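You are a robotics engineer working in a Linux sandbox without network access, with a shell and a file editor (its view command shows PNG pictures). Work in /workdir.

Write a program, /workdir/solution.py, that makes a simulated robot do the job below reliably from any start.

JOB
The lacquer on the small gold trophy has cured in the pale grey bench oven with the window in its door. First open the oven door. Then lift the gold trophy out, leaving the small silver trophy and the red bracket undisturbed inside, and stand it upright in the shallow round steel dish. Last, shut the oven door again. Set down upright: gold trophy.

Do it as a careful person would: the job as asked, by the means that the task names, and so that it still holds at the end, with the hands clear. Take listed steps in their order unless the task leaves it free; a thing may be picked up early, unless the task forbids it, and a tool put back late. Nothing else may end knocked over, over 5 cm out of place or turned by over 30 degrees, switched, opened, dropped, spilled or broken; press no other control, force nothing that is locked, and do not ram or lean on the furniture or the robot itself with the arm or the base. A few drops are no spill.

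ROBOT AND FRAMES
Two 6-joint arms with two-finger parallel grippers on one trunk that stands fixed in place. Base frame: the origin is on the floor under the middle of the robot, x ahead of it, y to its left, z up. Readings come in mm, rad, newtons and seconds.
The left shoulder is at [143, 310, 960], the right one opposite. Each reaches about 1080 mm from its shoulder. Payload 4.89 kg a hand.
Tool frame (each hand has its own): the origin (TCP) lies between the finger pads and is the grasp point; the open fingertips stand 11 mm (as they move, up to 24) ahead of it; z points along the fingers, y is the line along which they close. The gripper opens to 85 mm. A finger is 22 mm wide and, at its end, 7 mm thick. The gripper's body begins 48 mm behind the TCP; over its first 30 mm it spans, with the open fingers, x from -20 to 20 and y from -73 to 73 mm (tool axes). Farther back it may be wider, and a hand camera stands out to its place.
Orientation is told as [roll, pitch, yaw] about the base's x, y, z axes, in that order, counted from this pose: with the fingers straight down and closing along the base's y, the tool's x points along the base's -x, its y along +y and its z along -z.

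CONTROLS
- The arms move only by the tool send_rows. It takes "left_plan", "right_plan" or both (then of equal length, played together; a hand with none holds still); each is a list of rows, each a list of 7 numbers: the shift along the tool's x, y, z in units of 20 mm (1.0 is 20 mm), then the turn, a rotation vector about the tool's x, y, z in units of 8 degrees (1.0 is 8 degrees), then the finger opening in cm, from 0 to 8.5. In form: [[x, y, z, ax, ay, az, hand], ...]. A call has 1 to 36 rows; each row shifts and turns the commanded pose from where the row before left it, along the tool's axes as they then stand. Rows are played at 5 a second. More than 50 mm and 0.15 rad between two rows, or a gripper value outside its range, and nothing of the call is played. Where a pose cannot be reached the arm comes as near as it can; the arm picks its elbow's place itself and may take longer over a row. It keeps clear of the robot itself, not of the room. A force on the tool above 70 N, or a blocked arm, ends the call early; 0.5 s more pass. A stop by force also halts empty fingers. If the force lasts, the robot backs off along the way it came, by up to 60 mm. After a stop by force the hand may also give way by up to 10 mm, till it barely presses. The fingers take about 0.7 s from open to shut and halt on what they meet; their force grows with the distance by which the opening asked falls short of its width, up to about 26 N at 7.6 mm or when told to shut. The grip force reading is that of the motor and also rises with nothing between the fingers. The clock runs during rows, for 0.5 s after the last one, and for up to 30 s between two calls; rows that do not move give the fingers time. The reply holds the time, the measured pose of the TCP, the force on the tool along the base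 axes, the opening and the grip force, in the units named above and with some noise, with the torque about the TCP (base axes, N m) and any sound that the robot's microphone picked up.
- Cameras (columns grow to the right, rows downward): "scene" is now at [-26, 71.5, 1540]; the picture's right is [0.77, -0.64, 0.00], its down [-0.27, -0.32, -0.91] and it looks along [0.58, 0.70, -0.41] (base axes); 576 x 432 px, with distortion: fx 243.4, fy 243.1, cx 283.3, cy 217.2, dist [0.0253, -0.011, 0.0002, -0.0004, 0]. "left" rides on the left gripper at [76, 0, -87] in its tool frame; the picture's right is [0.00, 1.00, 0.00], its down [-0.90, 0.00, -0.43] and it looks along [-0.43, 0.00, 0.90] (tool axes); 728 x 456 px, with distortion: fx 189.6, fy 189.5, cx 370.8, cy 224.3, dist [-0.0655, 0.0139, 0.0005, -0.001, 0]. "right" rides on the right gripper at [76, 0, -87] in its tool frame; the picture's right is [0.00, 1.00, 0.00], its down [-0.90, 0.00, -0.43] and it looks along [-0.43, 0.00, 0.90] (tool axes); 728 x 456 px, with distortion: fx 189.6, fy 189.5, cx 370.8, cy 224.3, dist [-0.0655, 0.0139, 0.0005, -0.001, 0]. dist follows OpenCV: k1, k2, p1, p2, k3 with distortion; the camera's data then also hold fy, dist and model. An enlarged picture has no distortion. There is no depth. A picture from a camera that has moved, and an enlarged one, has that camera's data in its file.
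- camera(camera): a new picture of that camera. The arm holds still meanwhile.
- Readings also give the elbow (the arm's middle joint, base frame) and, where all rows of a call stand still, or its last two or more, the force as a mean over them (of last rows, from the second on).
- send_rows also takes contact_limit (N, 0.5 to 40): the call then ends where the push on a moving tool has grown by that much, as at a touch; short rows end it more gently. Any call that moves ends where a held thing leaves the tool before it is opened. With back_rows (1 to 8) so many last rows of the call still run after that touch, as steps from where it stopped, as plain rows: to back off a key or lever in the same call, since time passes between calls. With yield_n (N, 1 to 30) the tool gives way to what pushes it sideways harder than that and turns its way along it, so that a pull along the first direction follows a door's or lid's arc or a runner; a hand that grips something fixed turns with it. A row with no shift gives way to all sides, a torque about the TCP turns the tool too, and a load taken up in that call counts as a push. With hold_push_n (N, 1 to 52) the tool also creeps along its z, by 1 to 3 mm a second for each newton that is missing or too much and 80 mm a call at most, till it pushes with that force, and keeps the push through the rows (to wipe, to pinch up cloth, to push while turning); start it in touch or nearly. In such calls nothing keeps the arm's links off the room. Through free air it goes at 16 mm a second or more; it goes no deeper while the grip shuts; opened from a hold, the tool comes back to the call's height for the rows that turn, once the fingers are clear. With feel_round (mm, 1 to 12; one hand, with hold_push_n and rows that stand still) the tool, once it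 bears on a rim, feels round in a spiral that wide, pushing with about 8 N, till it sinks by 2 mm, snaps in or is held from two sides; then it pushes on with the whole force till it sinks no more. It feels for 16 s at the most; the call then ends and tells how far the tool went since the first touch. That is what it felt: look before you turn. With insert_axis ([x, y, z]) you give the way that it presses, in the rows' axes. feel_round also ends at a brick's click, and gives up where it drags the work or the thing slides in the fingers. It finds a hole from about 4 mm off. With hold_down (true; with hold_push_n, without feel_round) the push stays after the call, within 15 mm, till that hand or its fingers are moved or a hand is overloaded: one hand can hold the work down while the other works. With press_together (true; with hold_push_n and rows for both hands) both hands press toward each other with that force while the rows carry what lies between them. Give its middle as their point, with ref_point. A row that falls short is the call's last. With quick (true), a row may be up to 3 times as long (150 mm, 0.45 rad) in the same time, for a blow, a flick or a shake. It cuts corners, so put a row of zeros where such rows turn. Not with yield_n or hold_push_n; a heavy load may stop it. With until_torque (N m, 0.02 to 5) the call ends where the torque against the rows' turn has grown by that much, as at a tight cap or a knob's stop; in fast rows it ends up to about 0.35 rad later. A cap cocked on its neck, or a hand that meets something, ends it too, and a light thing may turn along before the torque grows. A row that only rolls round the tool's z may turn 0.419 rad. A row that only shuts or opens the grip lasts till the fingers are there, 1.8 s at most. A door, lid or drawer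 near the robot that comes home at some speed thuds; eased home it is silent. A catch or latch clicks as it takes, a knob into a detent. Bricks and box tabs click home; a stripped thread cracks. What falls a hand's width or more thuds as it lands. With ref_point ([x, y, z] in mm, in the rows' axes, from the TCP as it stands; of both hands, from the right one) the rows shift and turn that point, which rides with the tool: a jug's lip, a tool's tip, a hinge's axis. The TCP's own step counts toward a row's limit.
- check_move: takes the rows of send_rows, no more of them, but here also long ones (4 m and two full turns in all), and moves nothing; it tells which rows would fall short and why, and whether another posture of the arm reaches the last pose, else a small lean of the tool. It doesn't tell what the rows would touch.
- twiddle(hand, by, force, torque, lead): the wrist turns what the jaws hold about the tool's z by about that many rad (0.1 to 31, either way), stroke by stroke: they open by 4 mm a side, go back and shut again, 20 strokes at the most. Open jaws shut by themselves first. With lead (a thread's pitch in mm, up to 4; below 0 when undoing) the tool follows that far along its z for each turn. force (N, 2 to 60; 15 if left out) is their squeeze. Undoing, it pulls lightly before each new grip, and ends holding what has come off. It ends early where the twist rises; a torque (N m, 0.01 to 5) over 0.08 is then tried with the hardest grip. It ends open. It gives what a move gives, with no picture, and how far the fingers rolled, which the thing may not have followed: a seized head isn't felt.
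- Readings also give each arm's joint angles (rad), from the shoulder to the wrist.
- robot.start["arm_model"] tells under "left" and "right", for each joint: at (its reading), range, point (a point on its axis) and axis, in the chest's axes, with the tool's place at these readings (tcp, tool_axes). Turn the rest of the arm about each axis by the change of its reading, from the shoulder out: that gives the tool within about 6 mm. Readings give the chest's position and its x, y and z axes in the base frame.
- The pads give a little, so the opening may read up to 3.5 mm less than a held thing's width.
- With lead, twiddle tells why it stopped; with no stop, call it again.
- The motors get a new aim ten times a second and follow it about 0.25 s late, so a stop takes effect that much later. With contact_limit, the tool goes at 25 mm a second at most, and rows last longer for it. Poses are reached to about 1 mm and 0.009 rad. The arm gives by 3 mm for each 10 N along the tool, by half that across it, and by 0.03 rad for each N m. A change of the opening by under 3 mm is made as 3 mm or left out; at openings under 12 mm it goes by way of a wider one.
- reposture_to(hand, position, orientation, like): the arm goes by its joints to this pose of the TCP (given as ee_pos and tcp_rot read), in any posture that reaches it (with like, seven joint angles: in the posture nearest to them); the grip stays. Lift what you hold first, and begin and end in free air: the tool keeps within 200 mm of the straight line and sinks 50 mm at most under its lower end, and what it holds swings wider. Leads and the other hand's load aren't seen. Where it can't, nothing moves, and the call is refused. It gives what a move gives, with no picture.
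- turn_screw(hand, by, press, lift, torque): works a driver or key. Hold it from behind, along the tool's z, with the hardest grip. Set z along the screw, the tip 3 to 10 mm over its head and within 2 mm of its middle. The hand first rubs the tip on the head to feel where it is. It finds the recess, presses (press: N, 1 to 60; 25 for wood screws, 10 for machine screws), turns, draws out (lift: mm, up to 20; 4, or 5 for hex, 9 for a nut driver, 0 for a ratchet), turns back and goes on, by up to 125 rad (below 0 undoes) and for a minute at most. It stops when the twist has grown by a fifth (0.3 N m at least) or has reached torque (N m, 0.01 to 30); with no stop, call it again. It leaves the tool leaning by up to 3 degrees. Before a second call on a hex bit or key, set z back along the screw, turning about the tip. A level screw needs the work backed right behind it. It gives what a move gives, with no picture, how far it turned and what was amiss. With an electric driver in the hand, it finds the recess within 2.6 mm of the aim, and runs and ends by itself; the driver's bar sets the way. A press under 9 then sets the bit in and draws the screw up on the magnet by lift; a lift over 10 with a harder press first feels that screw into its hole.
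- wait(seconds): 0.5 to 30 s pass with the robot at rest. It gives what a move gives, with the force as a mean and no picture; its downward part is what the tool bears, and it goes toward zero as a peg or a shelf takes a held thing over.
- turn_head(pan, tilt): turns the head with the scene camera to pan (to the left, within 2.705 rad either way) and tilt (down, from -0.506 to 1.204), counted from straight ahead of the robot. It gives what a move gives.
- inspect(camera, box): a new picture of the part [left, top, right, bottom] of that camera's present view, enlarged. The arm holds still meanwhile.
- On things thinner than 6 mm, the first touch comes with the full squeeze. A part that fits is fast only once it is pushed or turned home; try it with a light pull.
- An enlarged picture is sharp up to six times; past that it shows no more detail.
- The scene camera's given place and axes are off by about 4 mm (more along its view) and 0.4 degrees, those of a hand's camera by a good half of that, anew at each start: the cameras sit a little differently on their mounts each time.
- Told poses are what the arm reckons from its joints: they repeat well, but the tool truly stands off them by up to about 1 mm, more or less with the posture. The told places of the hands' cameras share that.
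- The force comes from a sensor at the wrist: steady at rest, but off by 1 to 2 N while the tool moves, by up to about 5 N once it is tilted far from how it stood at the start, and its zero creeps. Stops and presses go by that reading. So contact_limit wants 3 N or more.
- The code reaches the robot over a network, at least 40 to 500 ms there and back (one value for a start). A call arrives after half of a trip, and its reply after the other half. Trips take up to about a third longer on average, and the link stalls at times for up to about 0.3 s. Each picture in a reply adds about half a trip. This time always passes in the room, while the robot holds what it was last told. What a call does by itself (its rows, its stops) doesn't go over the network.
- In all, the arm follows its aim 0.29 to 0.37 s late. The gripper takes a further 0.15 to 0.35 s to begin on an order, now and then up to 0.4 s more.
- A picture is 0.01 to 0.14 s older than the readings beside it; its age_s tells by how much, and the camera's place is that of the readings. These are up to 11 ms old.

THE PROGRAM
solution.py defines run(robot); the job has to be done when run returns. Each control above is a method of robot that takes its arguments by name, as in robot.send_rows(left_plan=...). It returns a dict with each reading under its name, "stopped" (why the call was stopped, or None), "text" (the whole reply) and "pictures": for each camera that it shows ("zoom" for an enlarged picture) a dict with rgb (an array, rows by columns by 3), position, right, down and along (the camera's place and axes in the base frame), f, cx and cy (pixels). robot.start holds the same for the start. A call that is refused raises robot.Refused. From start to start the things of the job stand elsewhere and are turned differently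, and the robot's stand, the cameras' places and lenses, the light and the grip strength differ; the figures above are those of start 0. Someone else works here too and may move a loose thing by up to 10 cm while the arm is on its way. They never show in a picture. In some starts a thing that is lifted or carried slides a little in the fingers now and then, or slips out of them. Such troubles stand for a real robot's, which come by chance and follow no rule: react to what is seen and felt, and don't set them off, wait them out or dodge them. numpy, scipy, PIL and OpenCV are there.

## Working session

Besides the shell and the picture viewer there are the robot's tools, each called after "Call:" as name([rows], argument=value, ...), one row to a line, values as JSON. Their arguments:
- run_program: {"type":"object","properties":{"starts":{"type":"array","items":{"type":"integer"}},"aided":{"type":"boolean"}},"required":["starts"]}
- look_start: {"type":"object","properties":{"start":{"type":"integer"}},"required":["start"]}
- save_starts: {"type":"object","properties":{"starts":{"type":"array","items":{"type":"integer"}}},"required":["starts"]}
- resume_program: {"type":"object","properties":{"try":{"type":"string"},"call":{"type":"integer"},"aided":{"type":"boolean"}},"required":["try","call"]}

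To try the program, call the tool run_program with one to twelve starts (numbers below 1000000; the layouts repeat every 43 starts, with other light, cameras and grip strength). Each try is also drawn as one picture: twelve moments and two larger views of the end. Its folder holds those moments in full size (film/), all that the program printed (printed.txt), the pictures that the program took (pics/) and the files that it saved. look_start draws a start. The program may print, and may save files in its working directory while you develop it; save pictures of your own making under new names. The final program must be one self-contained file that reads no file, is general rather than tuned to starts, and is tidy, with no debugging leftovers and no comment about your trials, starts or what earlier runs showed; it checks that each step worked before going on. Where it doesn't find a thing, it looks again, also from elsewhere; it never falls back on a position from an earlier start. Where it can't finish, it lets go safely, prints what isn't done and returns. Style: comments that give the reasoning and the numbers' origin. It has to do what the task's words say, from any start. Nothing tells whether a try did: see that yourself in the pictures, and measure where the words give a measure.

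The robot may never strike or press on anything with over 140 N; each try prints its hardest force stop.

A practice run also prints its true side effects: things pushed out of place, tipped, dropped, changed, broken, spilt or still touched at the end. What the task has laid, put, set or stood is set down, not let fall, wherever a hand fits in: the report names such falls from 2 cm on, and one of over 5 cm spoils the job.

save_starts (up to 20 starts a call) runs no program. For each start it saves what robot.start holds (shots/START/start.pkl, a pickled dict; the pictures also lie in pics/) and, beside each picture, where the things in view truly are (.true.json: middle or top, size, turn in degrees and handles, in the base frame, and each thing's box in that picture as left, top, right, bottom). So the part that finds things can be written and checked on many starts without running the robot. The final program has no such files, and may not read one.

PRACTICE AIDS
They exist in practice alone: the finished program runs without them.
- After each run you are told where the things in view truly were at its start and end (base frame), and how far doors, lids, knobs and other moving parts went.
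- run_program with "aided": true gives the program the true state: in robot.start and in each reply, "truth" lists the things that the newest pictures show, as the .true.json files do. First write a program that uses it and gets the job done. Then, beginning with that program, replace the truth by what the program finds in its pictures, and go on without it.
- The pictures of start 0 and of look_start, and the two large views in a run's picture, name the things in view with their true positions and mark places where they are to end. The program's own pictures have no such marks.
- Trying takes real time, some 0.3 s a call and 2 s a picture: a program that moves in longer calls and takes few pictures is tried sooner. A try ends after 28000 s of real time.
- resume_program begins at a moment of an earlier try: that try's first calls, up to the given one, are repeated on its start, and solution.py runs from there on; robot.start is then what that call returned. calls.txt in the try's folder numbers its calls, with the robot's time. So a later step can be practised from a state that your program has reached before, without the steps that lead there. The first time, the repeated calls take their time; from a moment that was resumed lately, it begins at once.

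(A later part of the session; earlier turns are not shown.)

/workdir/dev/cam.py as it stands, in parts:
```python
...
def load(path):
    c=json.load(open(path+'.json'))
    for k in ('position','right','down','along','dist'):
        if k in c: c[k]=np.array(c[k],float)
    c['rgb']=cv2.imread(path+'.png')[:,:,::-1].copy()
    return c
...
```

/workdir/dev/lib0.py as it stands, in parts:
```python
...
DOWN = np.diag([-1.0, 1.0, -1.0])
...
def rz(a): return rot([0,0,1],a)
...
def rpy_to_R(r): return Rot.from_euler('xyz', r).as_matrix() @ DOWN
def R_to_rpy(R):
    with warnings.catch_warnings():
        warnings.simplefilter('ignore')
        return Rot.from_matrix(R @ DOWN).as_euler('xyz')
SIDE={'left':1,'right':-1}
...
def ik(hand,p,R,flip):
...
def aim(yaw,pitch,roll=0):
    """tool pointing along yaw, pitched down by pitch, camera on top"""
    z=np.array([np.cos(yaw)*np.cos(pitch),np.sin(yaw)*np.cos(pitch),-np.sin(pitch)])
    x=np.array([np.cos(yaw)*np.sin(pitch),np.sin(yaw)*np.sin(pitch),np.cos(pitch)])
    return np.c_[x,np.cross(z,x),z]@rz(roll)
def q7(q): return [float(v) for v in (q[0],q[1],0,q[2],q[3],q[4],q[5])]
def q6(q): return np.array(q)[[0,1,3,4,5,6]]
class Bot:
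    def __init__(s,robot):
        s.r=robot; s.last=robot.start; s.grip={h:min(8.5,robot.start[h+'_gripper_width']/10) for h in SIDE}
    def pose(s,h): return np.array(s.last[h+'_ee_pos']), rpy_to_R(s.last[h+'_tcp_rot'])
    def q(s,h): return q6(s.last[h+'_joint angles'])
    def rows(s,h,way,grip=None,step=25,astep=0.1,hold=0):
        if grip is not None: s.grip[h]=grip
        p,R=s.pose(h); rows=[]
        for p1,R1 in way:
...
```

Call:
run_program(starts=[0,26,10], aided=true)

```text
start 0: the program ran to its end; ended at 20 s after 13 calls; force stops 0; side effects: none; picture: runs/006_start0/film.png
truly, at the start (base frame, mm): curing oven door middle [555.0, 598.0, 1074.0], turned to 0.0 degrees (shut 0.0, open 110.0); trophy middle [638.0, 697.0, 1048.0], turned -138.0 degrees; steel parts dish middle [708.0, 326.0, 913.0], turned -77.0 degrees; trophy middle [727.0, 696.0, 1048.0], turned 154.0 degrees; powdered bracket middle [603.0, 796.0, 1018.0], turned 44.0 degrees; curing oven heat dial middle [738.0, 420.0, 1100.0], turned to 0.0 degrees (shut 0.0, open 90.0); curing oven start button middle [722.0, 439.0, 960.0], slid to -0.0 (shut 0.0, open 5.0); curing oven stop button middle [757.0, 404.0, 960.0], slid to -0.0 (shut 0.0, open 5.0)
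truly, at the end (base frame, mm): curing oven door middle [555.0, 598.0, 1074.0], turned to 0.0 degrees (shut 0.0, open 110.0); trophy middle [638.0, 697.0, 1048.0], turned -138.0 degrees; steel parts dish middle [708.0, 326.0, 913.0], turned -77.0 degrees; trophy middle [727.0, 696.0, 1048.0], turned 154.0 degrees; powdered bracket middle [603.0, 796.0, 1018.0], turned 44.0 degrees; curing oven heat dial middle [738.0, 420.0, 1100.0], turned to 0.0 degrees (shut 0.0, open 90.0); curing oven start button middle [722.0, 439.0, 960.0], slid to -0.0 (shut 0.0, open 5.0); curing oven stop button middle [757.0, 404.0, 960.0], slid to -0.0 (shut 0.0, open 5.0)
truly, parts that move: curing oven door turns from 0 (shut) to 110 (open) degrees: 0 at the start, 0 to 0 on the way, 0 at the end; curing oven heat dial turns from 0 (shut) to 90 (open) degrees: 0 at the start, 0 to 0 on the way, 0 at the end; curing oven start button slides from 0 (shut) to 5 (open) mm: -0 at the start, -0 to -0 on the way, -0 at the end; curing oven stop button slides from 0 (shut) to 5 (open) mm: -0 at the start, -0 to -0 on the way, -0 at the end
left at [ 380.3  260.2 1380.4] err [0.3 0.2 0.4] ang 0.004 F [-0.8, 0.7, -1.0] w 85.2 stop None q [ 0.082 -0.178  1.077  0.902  1.574  0.084] t 2.2
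right at [ 379.4 -260.5 1380.6] err [-0.6 -0.5  0.6] ang 0.005 F [-0.5, 0.7, 0.0] w 85.2 stop None q [ 0.075 -0.182  1.08   0.899  1.566  0.073] t 4.6
ik [ 0.153 -0.354  1.509 -0.719 -1.717  0.045]
clock: 9.3
left_ee_pos: [450.0, 259.5, 1349.8]
left_tcp_rot: [0.005, 1.272, -3.14]
left_force: [-4.2, 2.5, 3.7]
left_ft_torque: [-0.12, 0.33, -0.43]
left_gripper_width: 85.2
left_gripper_force: 0.1
left_joint angles: [0.152, -0.356, 0.0, 1.511, -0.717, -1.714, 0.045]
left_elbow: [-87.1, 435.1, 1358.0]
right_ee_pos: [379.8, -260.3, 1380.2]
right_tcp_rot: [0.001, 0.002, 0.002]
right_force: [-0.2, 0.4, 0.3]
right_ft_torque: [-0.05, -0.02, 0.0]
right_gripper_width: 85.2
right_gripper_force: 0.1
right_joint angles: [0.079, -0.178, 0.0, 1.079, 0.899, 1.569, 0.077]
right_elbow: [-15.9, -419.0, 1378.0]
chest position: [-0.0, 0.0, 960.1]
chest axes: [[1.0, 0.0, 0.0], [0.0, 1.0, 0.0], [0.0, 0.0, 1.0]]
head pan, tilt: [0.873, 0.428]
ik [ 0.153 -0.354  1.509 -0.719 -1.717  0.045]
clock: 14.1
left_ee_pos: [449.8, 259.5, 1350.1]
left_tcp_rot: [0.004, 1.272, -3.14]
left_force: [-4.2, 3.0, 2.8]
left_ft_torque: [-0.13, 0.21, -0.5]
left_gripper_width: 85.2
left_gripper_force: 0.0
left_joint angles: [0.152, -0.356, 0.0, 1.511, -0.717, -1.714, 0.045]
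left_elbow: [-87.1, 435.1, 1358.0]
right_ee_pos: [450.4, -260.1, 1350.0]
right_tcp_rot: [0.012, 1.271, -3.128]
right_force: [-0.5, 0.5, 0.0]
right_ft_torque: [-0.04, -0.05, -0.15]
right_gripper_width: 85.2
right_gripper_force: 0.1
right_joint angles: [0.15, -0.354, 0.0, 1.51, -0.719, -1.712, 0.04]
right_elbow: [-86.9, -434.9, 1359.1]
chest position: [-0.0, 0.0, 960.1]
chest axes: [[1.0, 0.0, 0.0], [0.0, 1.0, 0.0], [0.0, 0.0, 1.0]]
head pan, tilt: [0.873, 0.428]
left at [ 475.   391.7 1129.8] err [-0.569  0.969 -0.2  ] ang 0.004 F [-4.1, 3.9, 4.4] w 85.2 stop None q [ 0.248 -0.183  2.142  0.387 -2.606  0.002] t 19.2

start 26: the program ran to its end; ended at 16 s after 13 calls; force stops 0; side effects: none; picture: runs/006_start26/film.png
truly, at the start (base frame, mm): curing oven door middle [951.0, -60.0, 1074.0], turned to 0.0 degrees (shut 0.0, open 110.0); trophy middle [1143.0, -80.0, 1048.0], turned -45.0 degrees; steel parts dish middle [719.0, -411.0, 913.0], turned 105.0 degrees; powdered bracket middle [1083.0, -230.0, 1018.0], turned 10.0 degrees
truly, at the end (base frame, mm): curing oven door middle [951.0, -60.0, 1074.0], turned to 0.0 degrees (shut 0.0, open 110.0); trophy middle [1143.0, -80.0, 1048.0], turned -45.0 degrees; steel parts dish middle [719.0, -411.0, 913.0], turned 105.0 degrees; trophy middle [988.0, -258.0, 1048.0], turned 31.0 degrees; powdered bracket middle [1083.0, -230.0, 1018.0], turned 10.0 degrees; curing oven heat dial middle [773.0, -243.0, 1100.0], turned to 0.0 degrees (shut 0.0, open 90.0); curing oven start button middle [793.0, -227.0, 960.0], slid to -0.0 (shut 0.0, open 5.0); curing oven stop button middle [757.0, -262.0, 960.0], slid to -0.0 (shut 0.0, open 5.0)
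truly, parts that move: curing oven door turns from 0 (shut) to 110 (open) degrees: 0 at the start, 0 to 0 on the way, 0 at the end; curing oven heat dial turns from 0 (shut) to 90 (open) degrees: 0 at the start, 0 to 0 on the way, 0 at the end; curing oven start button slides from 0 (shut) to 5 (open) mm: -0 at the start, -0 to -0 on the way, -0 at the end; curing oven stop button slides from 0 (shut) to 5 (open) mm: -0 at the start, -0 to -0 on the way, -0 at the end
left at [ 380.1  260.  1379.8] err [ 0.1  0.  -0.2] ang 0.004 F [0.1, -0.1, 0.0] w 85.2 stop None q [ 0.079 -0.18   1.08   0.902  1.569  0.079] t 1.5
right at [ 379.7 -260.2 1380.4] err [-0.3 -0.2  0.4] ang 0.004 F [1.0, 0.2, -1.2] w 85.2 stop None q [ 0.077 -0.18   1.079  0.901  1.567  0.075] t 3.0
ik [ 0.153 -0.354  1.509 -0.719 -1.717  0.045]
clock: 7.6
left_ee_pos: [450.7, 260.4, 1349.6]
left_tcp_rot: [0.0, 1.269, 3.138]
left_force: [2.3, -1.0, 0.2]
left_ft_torque: [0.02, 0.13, 0.22]
left_gripper_width: 85.2
left_gripper_force: 0.1
left_joint angles: [0.147, -0.354, 0.0, 1.51, -0.721, -1.709, 0.044]
left_elbow: [-87.0, 435.1, 1359.1]
right_ee_pos: [379.8, -260.2, 1380.2]
right_tcp_rot: [0.0, 0.0, 0.002]
right_force: [1.0, 0.3, -0.3]
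right_ft_torque: [-0.03, 0.14, -0.02]
right_gripper_width: 85.2
right_gripper_force: 0.2
right_joint angles: [0.079, -0.18, 0.0, 1.079, 0.899, 1.571, 0.077]
right_elbow: [-16.0, -419.0, 1378.0]
chest position: [0.0, -0.1, 959.8]
chest axes: [[1.0, 0.0, -0.0001], [0.0, 1.0, 0.0], [0.0001, 0.0, 1.0]]
head pan, tilt: [-0.187, 0.494]
ik [ 0.153 -0.354  1.509 -0.719 -1.717  0.045]
clock: 12.2
left_ee_pos: [450.4, 260.4, 1349.9]
left_tcp_rot: [-0.002, 1.269, 3.138]
left_force: [2.2, -0.6, 0.0]
left_ft_torque: [0.0, 0.08, 0.14]
left_gripper_width: 85.2
left_gripper_force: 0.1
left_joint angles: [0.147, -0.354, 0.0, 1.508, -0.723, -1.709, 0.044]
left_elbow: [-87.0, 435.1, 1359.1]
right_ee_pos: [449.8, -260.1, 1349.7]
right_tcp_rot: [-0.014, 1.269, 3.133]
right_force: [3.3, 4.3, -0.5]
right_ft_torque: [-0.23, 0.15, -0.55]
right_gripper_width: 85.2
right_gripper_force: 0.1
right_joint angles: [0.145, -0.358, 0.0, 1.511, -0.721, -1.703, 0.045]
right_elbow: [-88.0, -435.1, 1358.0]
chest position: [0.0, -0.1, 959.8]
chest axes: [[1.0, 0.0, 0.0], [0.0, 1.0, 0.0], [0.0, 0.0, 1.0]]
head pan, tilt: [-0.187, 0.494]
right at [ 745.5   16.9 1129. ] err [ 0.769 -2.531 -1.   ] ang 0.012 F [2.4, 3.6, -1.6] w 85.2 stop None q [ 0.677  0.857  0.74   0.038 -2.744 -0.014] t 15.8

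start 10: the program ran to its end; ended at 16 s after 13 calls; force stops 0; side effects: none; picture: runs/006_start10/film.png
truly, at the start (base frame, mm): curing oven door middle [765.0, 29.0, 1074.0], turned to 0.0 degrees (shut 0.0, open 110.0); trophy middle [983.0, -85.0, 1048.0], turned 67.0 degrees; steel parts dish middle [653.0, -272.0, 913.0], turned 133.0 degrees; trophy middle [886.0, -49.0, 1048.0], turned -92.0 degrees; powdered bracket middle [906.0, 59.0, 1018.0], turned 37.0 degrees
truly, at the end (base frame, mm): curing oven door middle [765.0, 29.0, 1074.0], turned to 0.0 degrees (shut 0.0, open 110.0); trophy middle [983.0, -85.0, 1048.0], turned 67.0 degrees; steel parts dish middle [653.0, -272.0, 913.0], turned 133.0 degrees; trophy middle [886.0, -49.0, 1048.0], turned -92.0 degrees; powdered bracket middle [906.0, 59.0, 1018.0], turned 37.0 degrees; curing oven heat dial middle [768.0, -225.0, 1100.0], turned to 0.0 degrees (shut 0.0, open 90.0); curing oven start button middle [771.0, -200.0, 960.0], slid to -0.0 (shut 0.0, open 5.0); curing oven stop button middle [771.0, -250.0, 960.0], slid to -0.0 (shut 0.0, open 5.0)
truly, parts that move: curing oven door turns from 0 (shut) to 110 (open) degrees: 0 at the start, 0 to 0 on the way, 0 at the end; curing oven heat dial turns from 0 (shut) to 90 (open) degrees: 0 at the start, 0 to 0 on the way, 0 at the end; curing oven start button slides from 0 (shut) to 5 (open) mm: -0 at the start, -0 to -0 on the way, -0 at the end; curing oven stop button slides from 0 (shut) to 5 (open) mm: -0 at the start, -0 to -0 on the way, -0 at the end
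left at [ 380.2  260.3 1379.8] err [ 0.2  0.3 -0.2] ang 0.005 F [-0.1, 0.3, -0.3] w 85.1 stop None q [ 0.077 -0.182  1.082  0.904  1.569  0.077] t 1.3
right at [ 379.6 -259.6 1380. ] err [-0.4  0.4  0. ] ang 0.004 F [-0.2, 0.7, 0.0] w 85.1 stop None q [ 0.077 -0.18   1.08   0.901  1.567  0.079] t 2.8
ik [ 0.153 -0.354  1.509 -0.719 -1.717  0.045]
clock: 7.4
left_ee_pos: [450.2, 259.6, 1349.9]
left_tcp_rot: [-0.009, 1.27, 3.135]
left_force: [0.6, -1.7, -2.2]
left_ft_torque: [0.1, -0.32, 0.29]
left_gripper_width: 85.1
left_gripper_force: 0.0
left_joint angles: [0.159, -0.353, 0.0, 1.508, -0.717, -1.724, 0.045]
left_elbow: [-86.0, 436.1, 1358.9]
right_ee_pos: [379.7, -259.6, 1379.9]
right_tcp_rot: [0.0, 0.0, -0.002]
right_force: [0.4, 0.0, -0.1]
right_ft_torque: [-0.01, 0.09, 0.01]
right_gripper_width: 85.1
right_gripper_force: 0.0
right_joint angles: [0.08, -0.178, 0.0, 1.079, 0.901, 1.571, 0.08]
right_elbow: [-16.0, -419.1, 1378.0]
chest position: [0.0, 0.0, 960.0]
chest axes: [[1.0, 0.0, 0.0], [0.0, 1.0, 0.0], [0.0, 0.0, 1.0]]
head pan, tilt: [-0.103, 0.525]
ik [ 0.153 -0.354  1.509 -0.719 -1.717  0.045]
clock: 11.9
left_ee_pos: [450.0, 259.6, 1349.9]
left_tcp_rot: [-0.009, 1.27, 3.135]
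left_force: [0.1, -1.5, -2.7]
left_ft_torque: [0.1, -0.41, 0.26]
left_gripper_width: 85.1
left_gripper_force: 0.2
left_joint angles: [0.159, -0.353, 0.0, 1.508, -0.717, -1.724, 0.045]
left_elbow: [-86.0, 436.1, 1358.9]
right_ee_pos: [449.9, -260.0, 1349.5]
right_tcp_rot: [0.0, 1.267, -3.14]
right_force: [-0.5, -0.9, 0.0]
right_ft_torque: [0.1, -0.01, 0.12]
right_gripper_width: 85.1
right_gripper_force: 0.1
right_joint angles: [0.152, -0.353, 0.0, 1.508, -0.724, -1.714, 0.045]
right_elbow: [-86.0, -434.9, 1359.0]
chest position: [0.0, 0.0, 960.0]
chest axes: [[1.0, 0.0, 0.0], [0.0, 1.0, 0.0], [0.0, 0.0, 1.0]]
head pan, tilt: [-0.103, 0.525]
right at [ 563.9  -59.4 1130.3] err [0.9 0.6 0.3] ang 0.008 F [-1.1, -1.6, -1.1] w 85.1 stop None q [ 0.641  0.152  1.815  0.401 -2.218 -0.007] t 15.3
```

```bash
cd /workdir; ls runs/006_start10 runs/006_start10/pics | tr '\n' ' '; cat > dev/mont.py <<'E'
import sys,cv2,numpy as np
def mont(files,cols,out='dev/v.png',cell=(728,456),label=True):
    ims=[]
    for f in files:
        im=cv2.imread(f) if isinstance(f,str) else f
        s=min(cell[0]/im.shape[1],cell[1]/im.shape[0])
        im=cv2.resize(im,None,fx=s,fy=s,interpolation=cv2.INTER_AREA if s<1 else cv2.INTER_CUBIC)
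        o=np.zeros((cell[1],cell[0],3),np.uint8);o[:im.shape[0],:im.shape[1]]=im[:cell[1],:cell[0]]
        if label and isinstance(f,str): cv2.putText(o,f.replace('runs/','').replace('pics/','').replace('.png',''),(3,14),0,0.45,(0,0,255),1)
        ims.append(o)
    while len(ims)%cols: ims.append(np.zeros_like(ims[0]))
    cv2.imwrite(out,np.vstack([np.hstack(ims[i:i+cols]) for i in range(0,len(ims),cols)]))
if __name__=='__main__':
    w=int(sys.argv[2]); mont(sys.argv[3:],int(sys.argv[1]),cell=(w,int(w*456/728)))
E
python3 dev/mont.py 4 440 $(for s in 0 26 10; do ls runs/006_start$s/pics/*.png | grep -v 000_; done)
```

```text
runs/006_start10: calls.txt film film.png pics printed.txt solution.py truth.json  runs/006_start10/pics: 000_left.json 000_left.png 000_right.json 000_right.png 000_scene.json 000_scene.png 006_scene.json 006_scene.png 007_zoom.json 007_zoom.png 008_left.json 008_left.png 009_zoom.json 009_zoom.png 010_right.json 010_right.png 011_zoom.json 011_zoom.png 013_right.json 013_right.png 014_zoom.json 014_zoom.png 
```

View /workdir/dev/v.png

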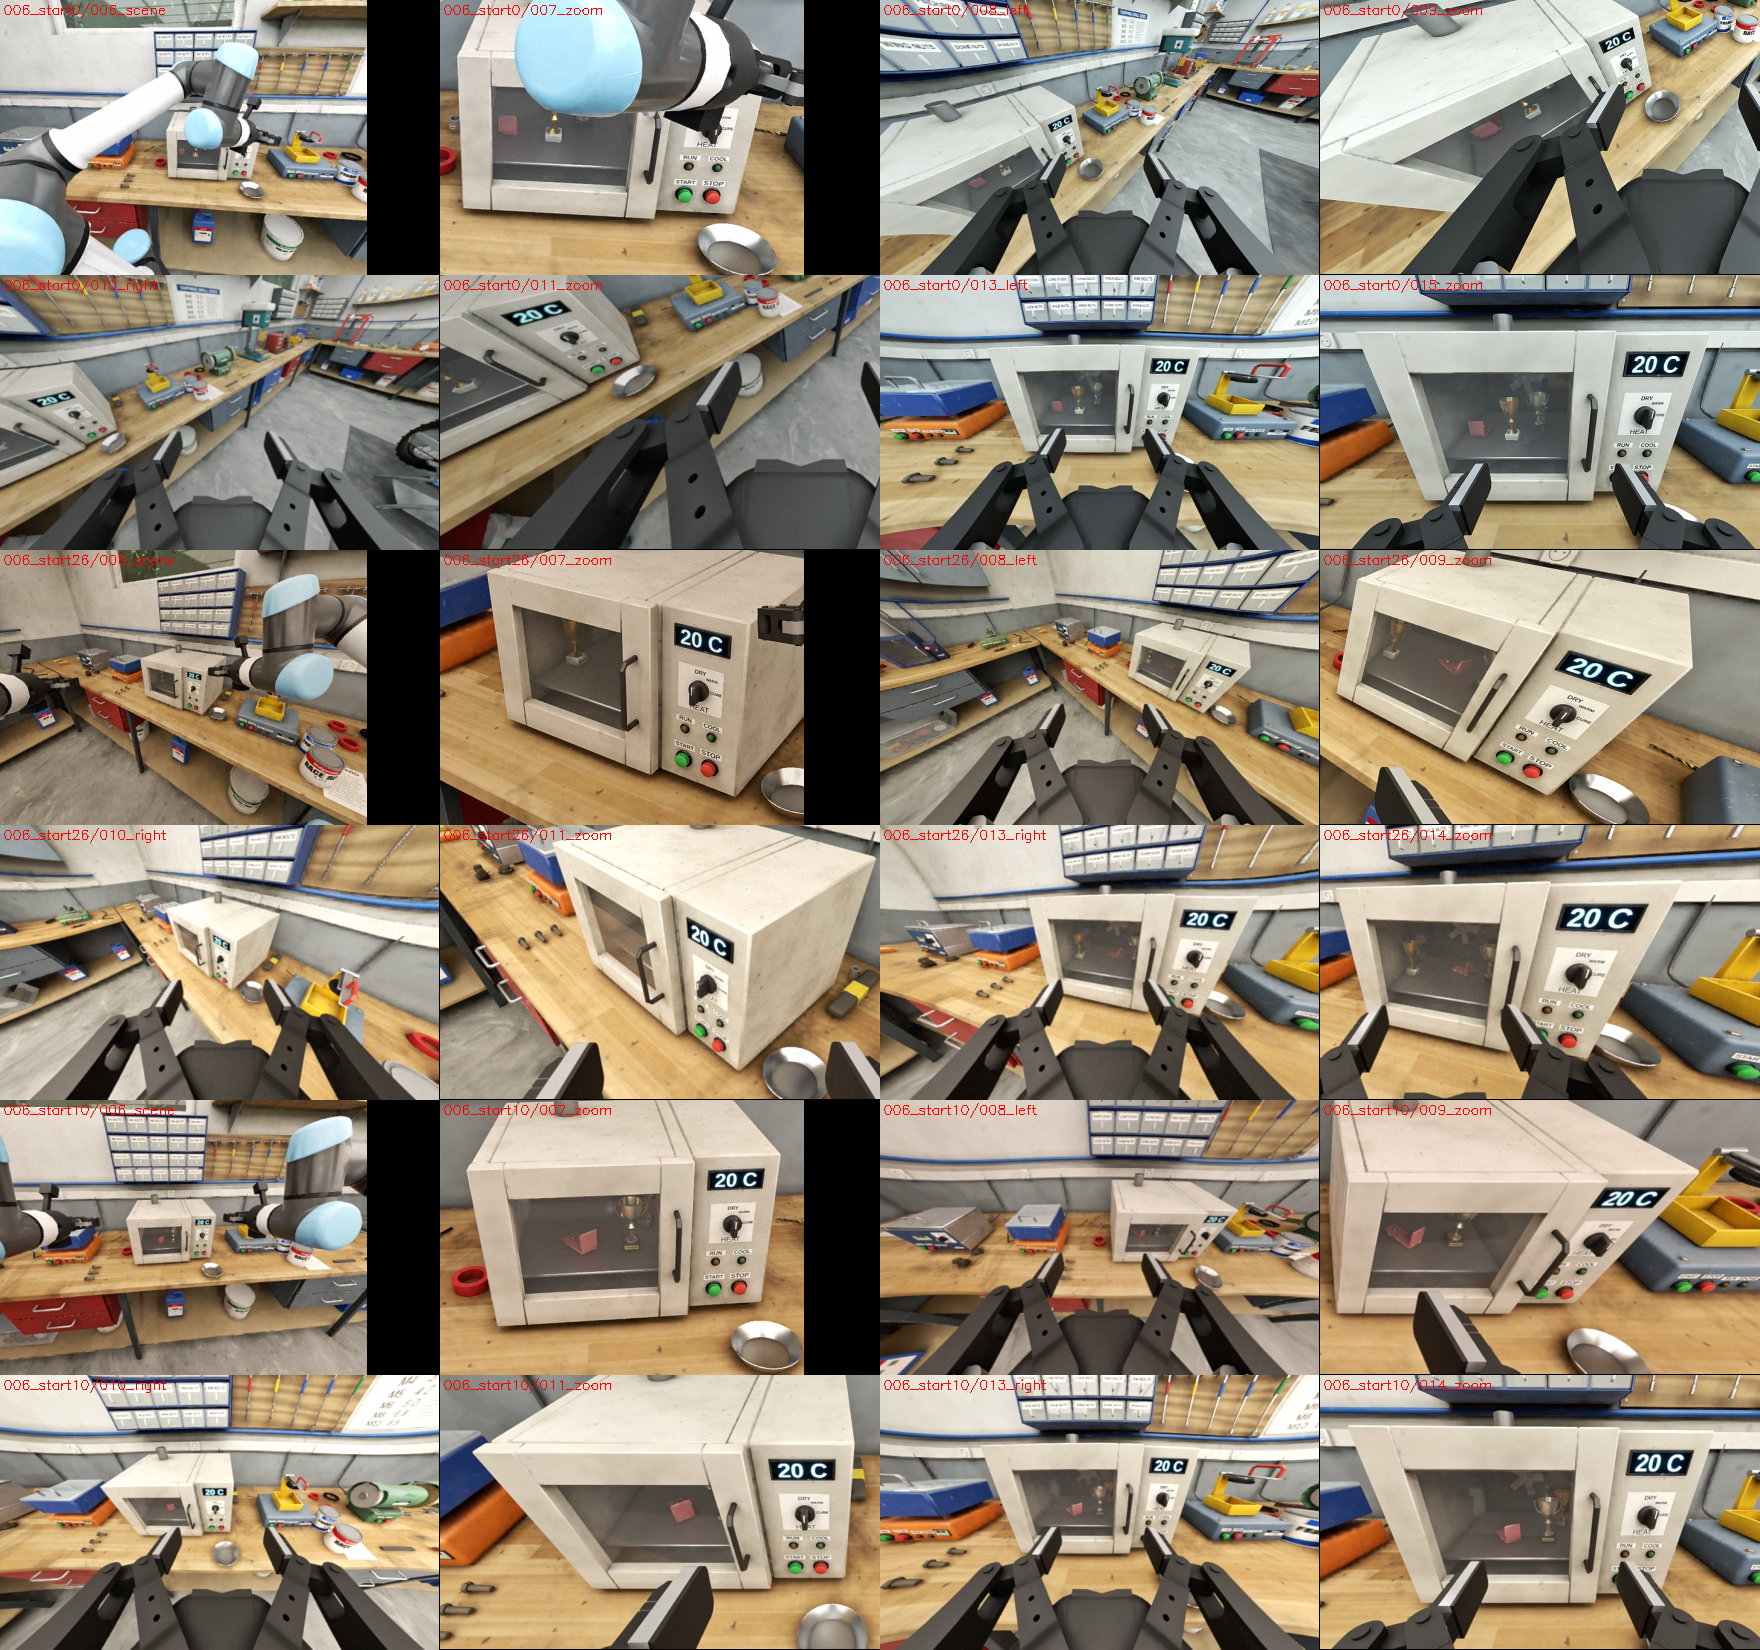

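```bash
cd /workdir; python3 - <<'E'
import cv2,sys
sys.path.insert(0,'dev')
from mont import *
r='runs/006_start10/pics/'
mont([cv2.imread(r+'014_zoom.png')[130:330,230:470],cv2.imread(r+'007_zoom.png')[130:300,170:390]],2,cell=(800,660))
E
```

```text
(no output)
```

View /workdir/dev/v.png

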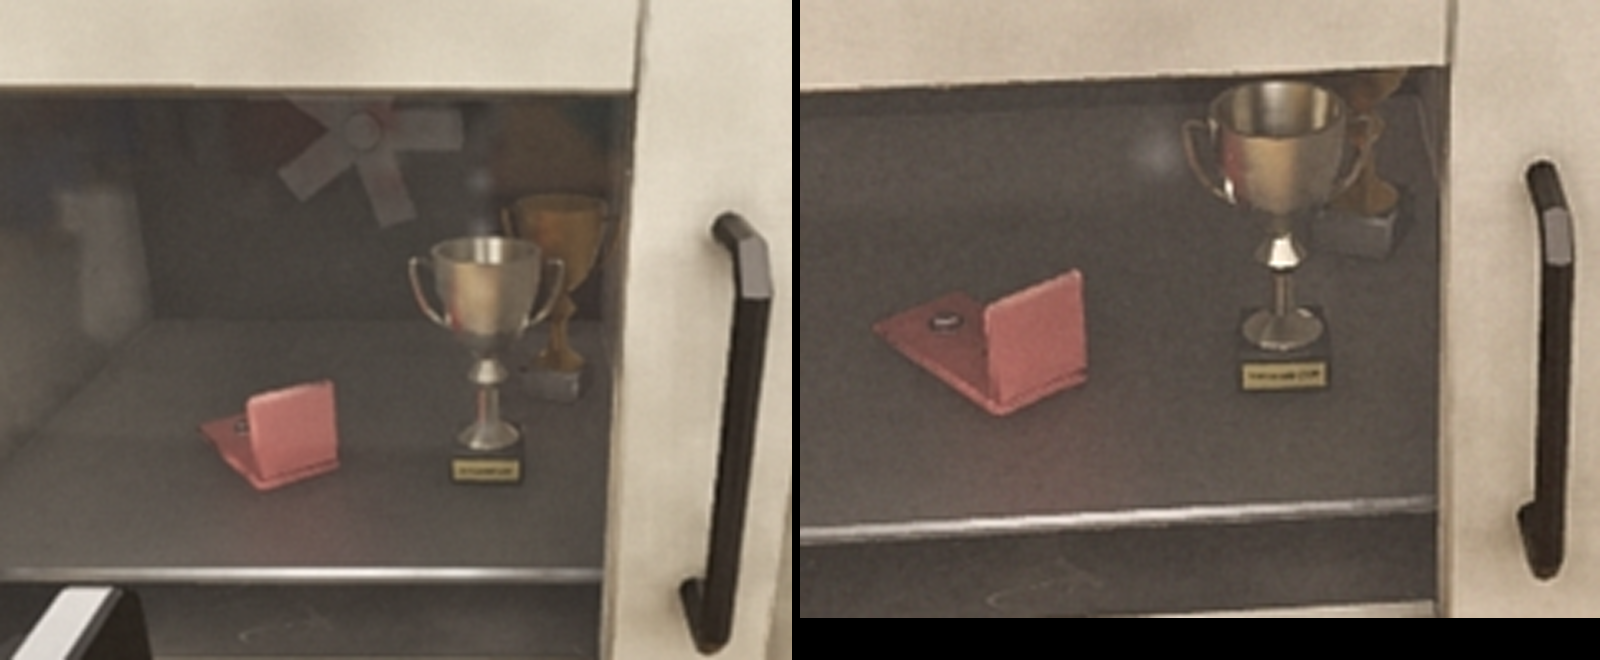

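```bash
cd /workdir; python3 - <<'E'
s=open('dev/lib0.py').read()
a=s.index('class Bot:')
s=s[:a]+'''
import cv2, json
LOG=open('log.txt','w') if __name__!='lib0' else None
def log(*a): print(*a,file=LOG,flush=True)
def proj(c,P):
    P=np.atleast_2d(P)-c['position']
    X=np.c_[P@c['right'],P@c['down'],P@c['along']]
    K=np.array([[c['f'],0,c['cx']],[0,c.get('fy',c['f']),c['cy']],[0,0,1]])
    return cv2.projectPoints(X,np.zeros(3),np.zeros(3),K,np.array(c.get('dist',np.zeros(5)),float))[0].reshape(-1,2)
def zoom(robot,cam,pic,P):
    uv=proj(pic,P); h,w=pic['rgb'].shape[:2]
    b=np.clip([*uv.min(0),*uv.max(0)],0,[w,h,w,h])
    try: return robot.inspect(camera=cam,box=[int(v) for v in b])
    except robot.Refused as e: log('refused',e)
def cube(c,r): return np.array(c)+np.array([[x,y,z] for x in(-1,1) for y in(-1,1) for z in(-1,1)])*r
class Bot:
    def __init__(s,robot):
        s.r=robot; s.last=robot.start; s.grip={h:min(8.5,robot.start[h+'_gripper_width']/10) for h in SIDE}
        s.cmd={h:s.pose(h) for h in SIDE}
    def pose(s,h): return np.array(s.last[h+'_ee_pos']), rpy_to_R(s.last[h+'_tcp_rot'])
    def q(s,h): return q6(s.last[h+'_joint angles'])
    def rows(s,h,way,grip=None,step=25,astep=0.1,hold=0):
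        if grip is not None: s.grip[h]=grip
        p,R=s.cmd[h]; rows=[]
        for p1,R1 in way:
            p1=np.array(p1,float)
            rv=Rot.from_matrix(R.T@R1).as_rotvec()
            n=max(1,int(np.ceil(max(np.linalg.norm(p1-p)/step,np.linalg.norm(rv)/astep))))
            d=(p1-p)/n
            for i in range(n):
                rows.append([*(R.T@d/20),*(np.degrees(rv/n)/8),s.grip[h]])
                R=R@Rot.from_rotvec(rv/n).as_matrix()
            p=p1
        rows+= [[0]*6+[s.grip[h]]]*hold
        s.cmd[h]=(p,R)
        return [[float(v) for v in r] for r in rows]
    def move(s,h,way,grip=None,step=25,astep=0.1,hold=0,**kw):
        rows=s.rows(h,way,grip,step,astep,hold)
        for i in range(0,len(rows),36):
            s.last=s.r.send_rows(**{h+'_plan':rows[i:i+36]},**kw)
            if s.last['stopped']: s.cmd[h]=s.pose(h); break
        p,R=s.pose(h)
        log(h,'at',p,'err',np.round(p-way[-1][0],1),'ang',round(Rot.from_matrix(R.T@way[-1][1]).magnitude(),3),'F',s.last[h+'_force'],'w',s.last[h+'_gripper_width'],s.last[h+'_gripper_force'],'stop',s.last['stopped'],'t',s.last['clock'])
        ex=[l for l in s.last['text'].split('\\n') if not l.startswith(('left_','right_','chest','head','clock'))]
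        if ex: log('   ',ex)
        return s.last
    def setgrip(s,h,g,hold=4): return s.move(h,[s.cmd[h]],grip=g,hold=hold)
    def repost(s,h,p,R,flip):
        q=ik(h,p,R,flip)
        s.last=s.r.reposture_to(hand=h,position=[float(v) for v in p],orientation=[float(v) for v in R_to_rpy(R)],like=q7(q))
        s.cmd[h]=(np.array(p,float),R)
'''
open('dev/lib0.py','w').write(s)
E
cat > dev/x4.py <<'E'
def run(robot):
    B=Bot(robot)
    B.move('right',[([300,-500,1300],DOWN)],step=45)
    P=np.array([430,20,1450.])
    B.move('left',[(P,DOWN)],step=45)
    robot.turn_head(pan=0,tilt=0)
    pic=robot.camera(camera='scene')['pictures']['scene']
    rec=[]
    def shot(c,r):
        zoom(robot,'scene',pic,cube(c,r)); rec.append(dict(p=B.pose('left')[0].tolist(),R=B.pose('left')[1].tolist(),w=B.last['left_gripper_width'],q=B.q('left').tolist()))
    for g in [8.5,5.5,2.5,0]:
        B.setgrip('left',g); shot(P+[0,0,70],[0,110,105])
    shot(P+[0,80,200],[0,200,150])
    B.move('left',[(P,rz(np.pi/2)@DOWN)],grip=2.5); shot(P+[0,0,70],[0,110,105])
    B.move('left',[(P,rz(-np.pi/2)@DOWN)],grip=8.5); shot(P+[0,0,70],[0,110,105])
    json.dump(rec,open('rec.json','w'))
E
cat dev/lib0.py dev/x4.py > solution.py
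```

```text
(no output)
```

Call:
run_program(starts=[1])

```text
start 1: the program ran to its end; ended at 30 s after 17 calls; force stops 0; side effects: none; picture: runs/007_start1/film.png
truly, at the start (base frame, mm): curing oven door middle [815.0, 30.0, 1074.0], turned to 0.0 degrees (shut 0.0, open 110.0); trophy middle [884.0, -20.0, 1048.0], turned -155.0 degrees; steel parts dish middle [823.0, -395.0, 913.0], turned 85.0 degrees; trophy middle [1021.0, -70.0, 1048.0], turned 153.0 degrees; powdered bracket middle [999.0, 130.0, 1018.0], turned -60.0 degrees; curing oven heat dial middle [818.0, -225.0, 1100.0], turned to 0.0 degrees (shut 0.0, open 90.0)
truly, at the end (base frame, mm): curing oven door middle [815.0, 30.0, 1074.0], turned to 0.0 degrees (shut 0.0, open 110.0); trophy middle [884.0, -20.0, 1048.0], turned -155.0 degrees; steel parts dish middle [823.0, -395.0, 913.0], turned 85.0 degrees; trophy middle [1021.0, -70.0, 1048.0], turned 153.0 degrees; powdered bracket middle [999.0, 130.0, 1018.0], turned -60.0 degrees
truly, parts that move: curing oven door turns from 0 (shut) to 110 (open) degrees: 0 at the start, 0 to 0 on the way, 0 at the end; curing oven heat dial turns from 0 (shut) to 90 (open) degrees: 0 at the start, 0 to 0 on the way, 0 at the end
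```

```bash
cd /workdir; cat > dev/m2.py <<'E'
import sys,glob; sys.path.insert(0,'dev')
from cam import *
from mont import *
r='runs/007_start1/'
rec=json.load(open(r+'rec.json')); fs=sorted(glob.glob(r+'pics/*zoom.png'))
out=[]
for k,(f,e) in enumerate(zip(fs,rec)):
    c=load(f[:-4]); p=np.array(e['p']);R=np.array(e['R'])
    ax=1 if k<5 else 0
    # rectified view in the tool's mid plane
    S=3.0 if k!=4 else 1.5
    u=(np.arange(660)-330)/S; z=(np.arange(660)-560)/S
    U,Zz=np.meshgrid(u,z)
    P=p+U.reshape(-1,1)*R[:,ax]+Zz.reshape(-1,1)*R[:,2]
    uv=proj(c,P).reshape(660,660,2).astype(np.float32)
    im=cv2.remap(c['rgb'][:,:,::-1],uv[...,0],uv[...,1],cv2.INTER_CUBIC)
    im=(255*(im/255.)**0.55).astype(np.uint8).copy()
    st=20 if k!=4 else 40
    for a in range(-400,400,st):
        x=int(330+a*S);y=int(560+a*S)
        cv2.line(im,(x,0),(x,659),(0,160,0),1);cv2.line(im,(0,y),(659,y),(0,160,0),1)
        cv2.putText(im,str(a),(x+2,650),0,0.4,(0,0,255));cv2.putText(im,str(a),(2,y-2),0,0.4,(0,0,255))
    cv2.putText(im,'w=%.0f'%e['w'],(40,20),0,0.6,(0,0,255),2)
    out.append(im)
mont([out[i] for i in (0,1,2,3,5,4)],3,cell=(660,660))
E
python3 dev/m2.py
```

```text
(no output)
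```

View /workdir/dev/v.png

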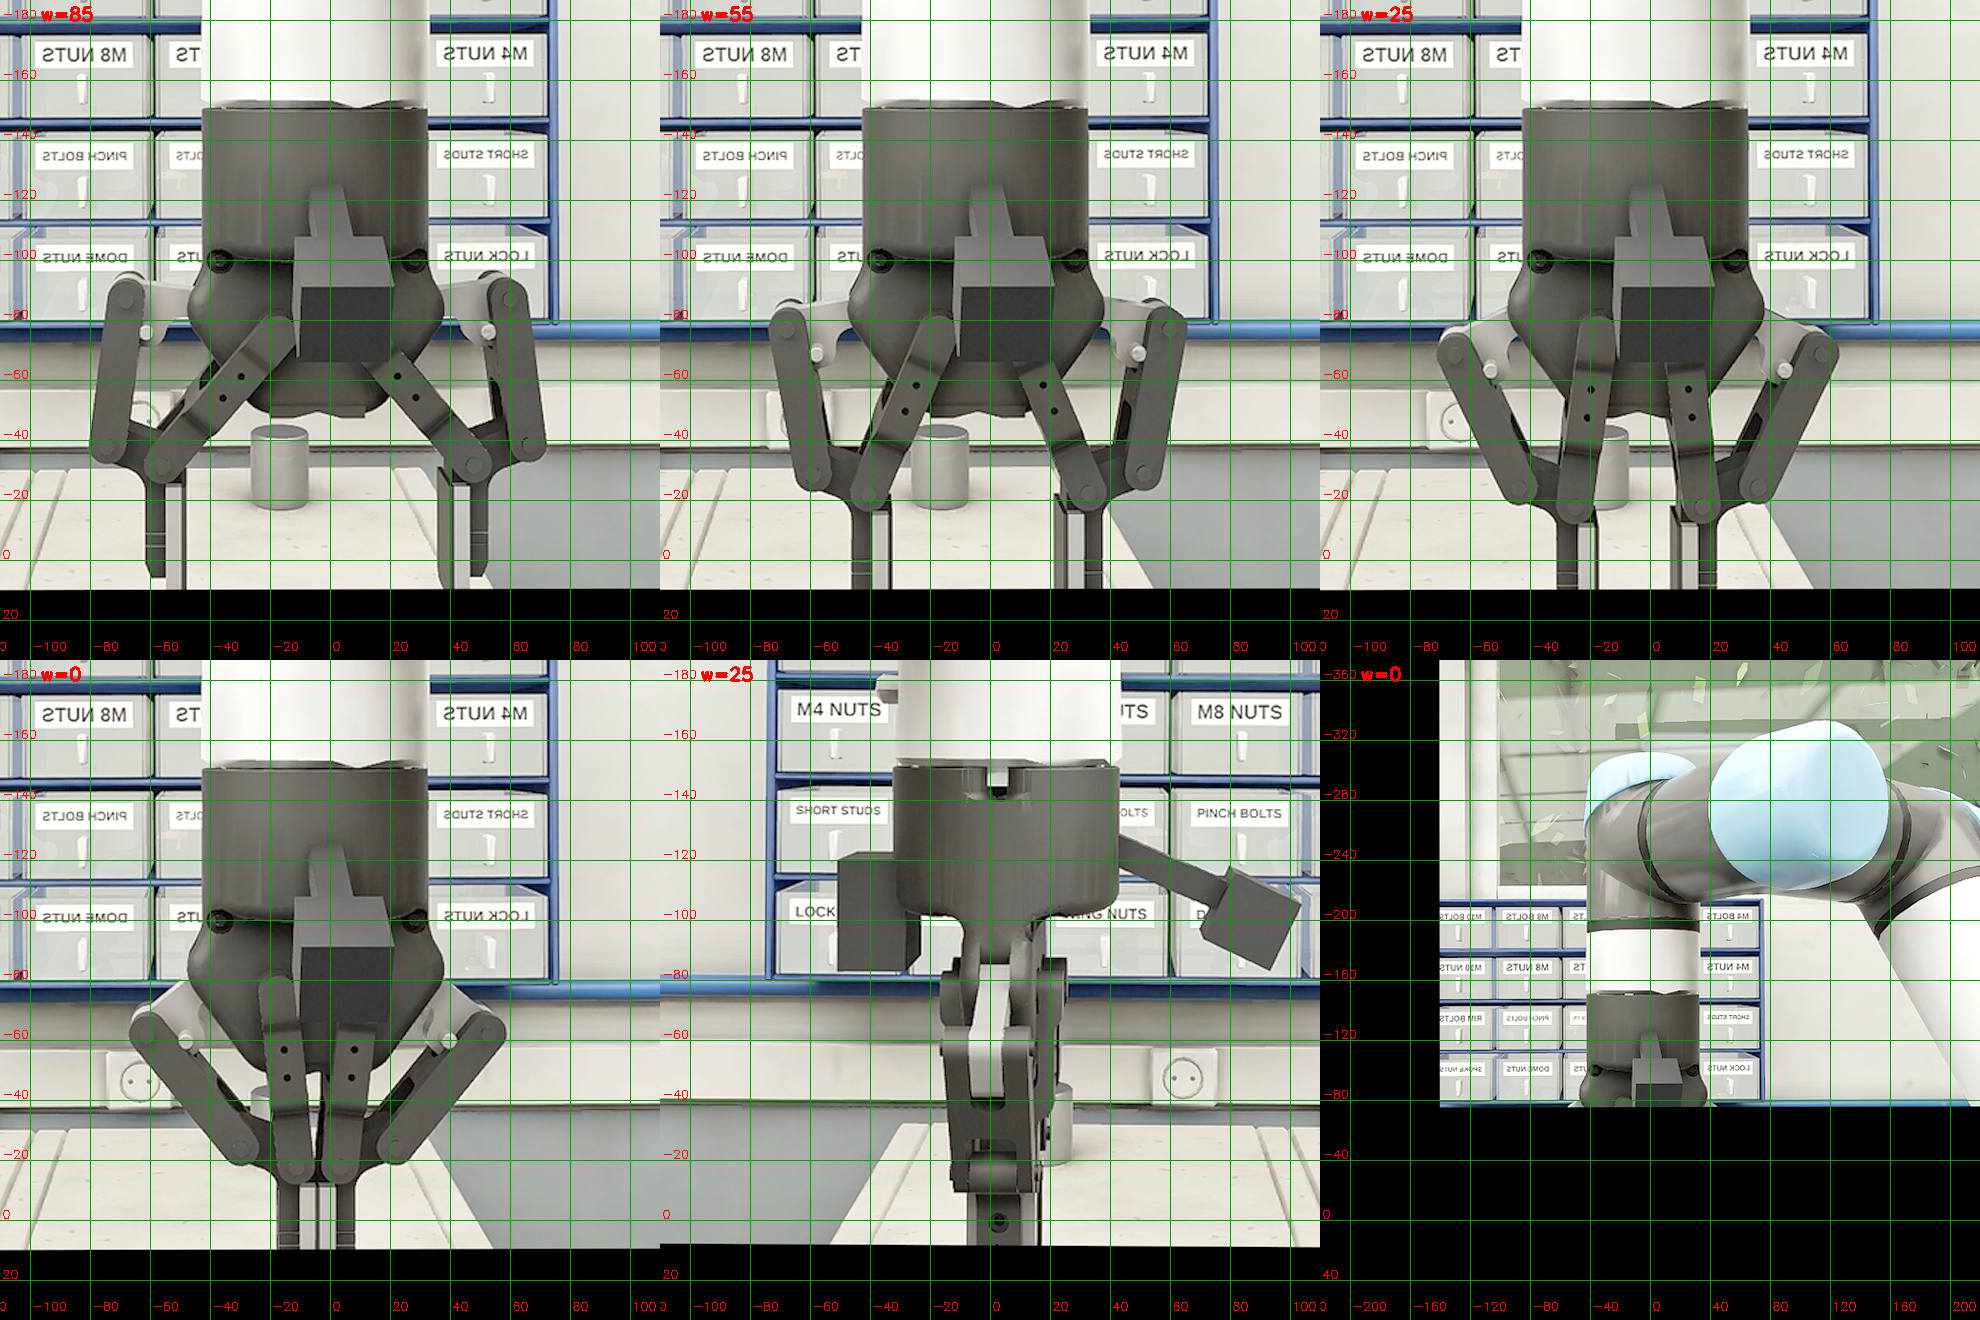

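```bash
cd /workdir; cat > dev/layouts.py <<'E'
import json,pickle,numpy as np
L={}
for s in range(33):
    th={}
    for c in ['scene','left','right']:
        for t in json.load(open(f'shots/{s}/pics/000_{c}.true.json'))['things']:
            th.setdefault((t['name'],tuple(t['centre'])),t)
    T=list(th.values())
    if s==26: T=json.load(open('runs/006_start26/truth.json'))['truth']
    door=[t for t in T if t['name']=='curing oven door'][0]
    piv=np.array(door['pivot']); d=np.array(door['handles'][0])-piv
    ang=np.degrees(np.arctan2(d[1],d[0])-np.arctan2(-330,-36)); ang=round(((ang+180)%360-180)/15)*15
    a=np.radians(ang); R=np.array([[np.cos(a),np.sin(a),0],[-np.sin(a),np.cos(a),0],[0,0,1]])
    f=lambda t:[*np.round(R@(np.array(t['centre'])-piv))[:2].tolist(),t['yaw']-ang]
    tr=[f(t) for t in T if t['name']=='trophy']
    br=[f(t) for t in T if 'bracket' in t['name']] or [None]
    L[s]=dict(piv=piv.tolist(),ang=ang,gold=tr[0],silver=tr[1],bracket=br[0],dish=[f(t) for t in T if 'dish' in t['name']][0])
    print(s,*[np.array(L[s][k]).astype(int).tolist() if L[s][k] else None for k in ('gold','silver','bracket')],end=' ; ' if s%2==0 else '\n')
json.dump(L,open('dev/layouts.json','w'))
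E
python3 dev/layouts.py
```

```text
0 [141, -168, -183] [204, -232, 109] [187, -74, -1] ; 1 [81, -230, -155] [218, -280, 153] [196, -80, -60]
2 [237, -63, 154] [110, -255, -154] [98, -85, 160] ; 3 [74, -86, 30] [69, -165, -37] [169, -275, -152]
4 [180, -93, 29] [64, -129, 178] [238, -211, 126] ; 5 [88, -93, 90] [168, -239, 65] [84, -225, -8]
6 [184, -81, -88] [176, -203, -92] [257, -242, 55] ; 7 [66, -210, 169] [203, -97, 169] [112, -97, -174]
8 [76, -53, -167] [81, -141, -89] [185, -172, 131] ; 9 [136, -102, 114] [255, -181, 171] [103, -191, 152]
10 [230, -295, 67] [133, -259, -92] [153, -151, 37] ; 11 [107, -142, 40] [183, -262, -63] [242, -173, -3]
12 [79, -64, 137] [171, -291, 37] [123, -155, -11] ; 13 [167, -237, 16] [83, -161, -58] [222, -86, 110]
14 [204, -138, -1] [144, -290, -143] [122, -152, 76] ; 15 [253, -71, -70] [103, -245, 153] [222, -281, 135]
16 [68, -53, -160] [140, -245, 97] [228, -138, -4] ; 17 [139, -182, -177] [240, -255, 103] [194, -108, -7]
18 [119, -302, 149] [81, -121, 57] [186, -182, -93] ; 19 [224, -252, 123] [111, -172, 112] [96, -76, 50]
20 [254, -158, 130] [235, -277, -62] [136, -97, -75] ; 21 [235, -255, 112] [110, -193, 30] [85, -72, 94]
22 [243, -156, 143] [175, -288, 36] [146, -135, 160] ; 23 [221, -154, 114] [161, -243, 98] None
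24 [229, -216, 96] [234, -291, 165] [123, -266, 89] ; 25 [207, -244, 156] [111, -228, 169] [118, -137, 158]
26 [162, -59, 0] [178, -294, 76] [226, -207, 55] ; 27 [68, -81, 31] [216, -234, -122] [127, -244, -67]
28 [229, -124, -172] [135, -144, -165] [212, -219, 179] ; 29 [188, -96, 12] [171, -255, 175] [89, -107, 175]
30 [211, -232, 141] [92, -203, -155] [249, -92, 113] ; 31 [80, -98, -75] [209, -244, 46] [206, -89, -70]
32 [86, -81, 151] [78, -155, 9] [141, -217, -7] ; 
```

```bash
cd /workdir; cat > dev/common.py <<'E'
def oven(robot):
    door=[t for t in robot.start['truth'] if t['name']=='curing oven door'][0]
    piv=np.array(door['pivot'],float); dd=np.array(door['handles'][0])-piv
    ang=np.arctan2(dd[1],dd[0])-np.arctan2(-330,-36); ang=np.radians(round(np.degrees(ang)/15)*15)
    return piv,ang
def open_door(B,piv):
    d=np.radians
    B.repost('left',piv+[-300,-50,300],aim(-0.2,0.0),-1)
    B.repost('right',piv+[-350,-600,300],aim(0.0,0.0),-1)
    H=lambda a: piv+rz(-a)@np.array([-36,-330,180.])
    B.move('left',[(H(0)+[-100,10,0],aim(-0.1,0)),(H(0),aim(-0.1,0))],grip=4)
    B.setgrip('left',0)
    yaw=lambda a: -0.1-0.35*min(a/d(50),1)
    B.move('left',[(H(a),aim(yaw(a),0)) for a in d(np.r_[0.5:4:0.5,4:101:4])],step=45)
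    B.setgrip('left',3)
    p,R=B.cmd['left']; B.move('left',[(p-70*R[:,2],R)])
E
cat > dev/x5.py <<'E'
def run(robot):
    B=Bot(robot); piv,ang=oven(robot); open_door(B,piv)
    h='right'; R=aim(0,0); 
    def mv(P,R=R,**k):
        r=B.move(h,[(piv+P,R)],**k); log('     oven',B.pose(h)[0]-piv); return r
    def shot():
        pic=robot.camera(camera=h)['pictures'][h]; zoom(robot,h,pic,cube(B.pose(h)[0],55))
    mv([-150,-125,190],grip=0,step=40); mv([140,-125,190],step=30)
    log('up');mv([140,-125,235],contact_limit=5); mv([140,-125,190])
    log('down');mv([140,-125,120],contact_limit=5); mv([140,-125,190])
    log('left');mv([140,-60,190],contact_limit=5); mv([140,-125,190])
    mv([0,-125,190]); mv([0,-125,225]); log('cam front'); mv([140,-125,225],contact_limit=5); mv([0,-125,225])
    mv([0,-230,190],grip=6.5)
    R2=aim(0,0.15)
    for z in [192,178,165,152,142,130]:
        mv([30,-230,z],R2,grip=6.5); mv([81,-230,z],R2,step=15); r=B.setgrip(h,0); log('z',z,[ (t['centre'],t['tilt']) for t in r['truth'] if t['name']=='trophy'])
        if z in(178,142): shot()
        B.setgrip(h,6.5)
    mv([81,-230,178],R,step=15); B.setgrip(h,0)
    log(robot.wait(seconds=1)['right_force'])
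    mv([81,-230,190]); log(robot.wait(seconds=1)['right_force']); shot()
    mv([-100,-230,190]); mv([-100,-605,190],aim(0,0)); mv([20,-605,120]); shot()
    log(robot.wait(seconds=1)['right_force'])
    mv([20,-605,70],contact_limit=3,step=3); shot()
    B.setgrip(h,7); mv([-60,-605,130]); shot()
E
cat dev/lib0.py dev/common.py dev/x5.py > solution.py
```

```text
(no output)
```

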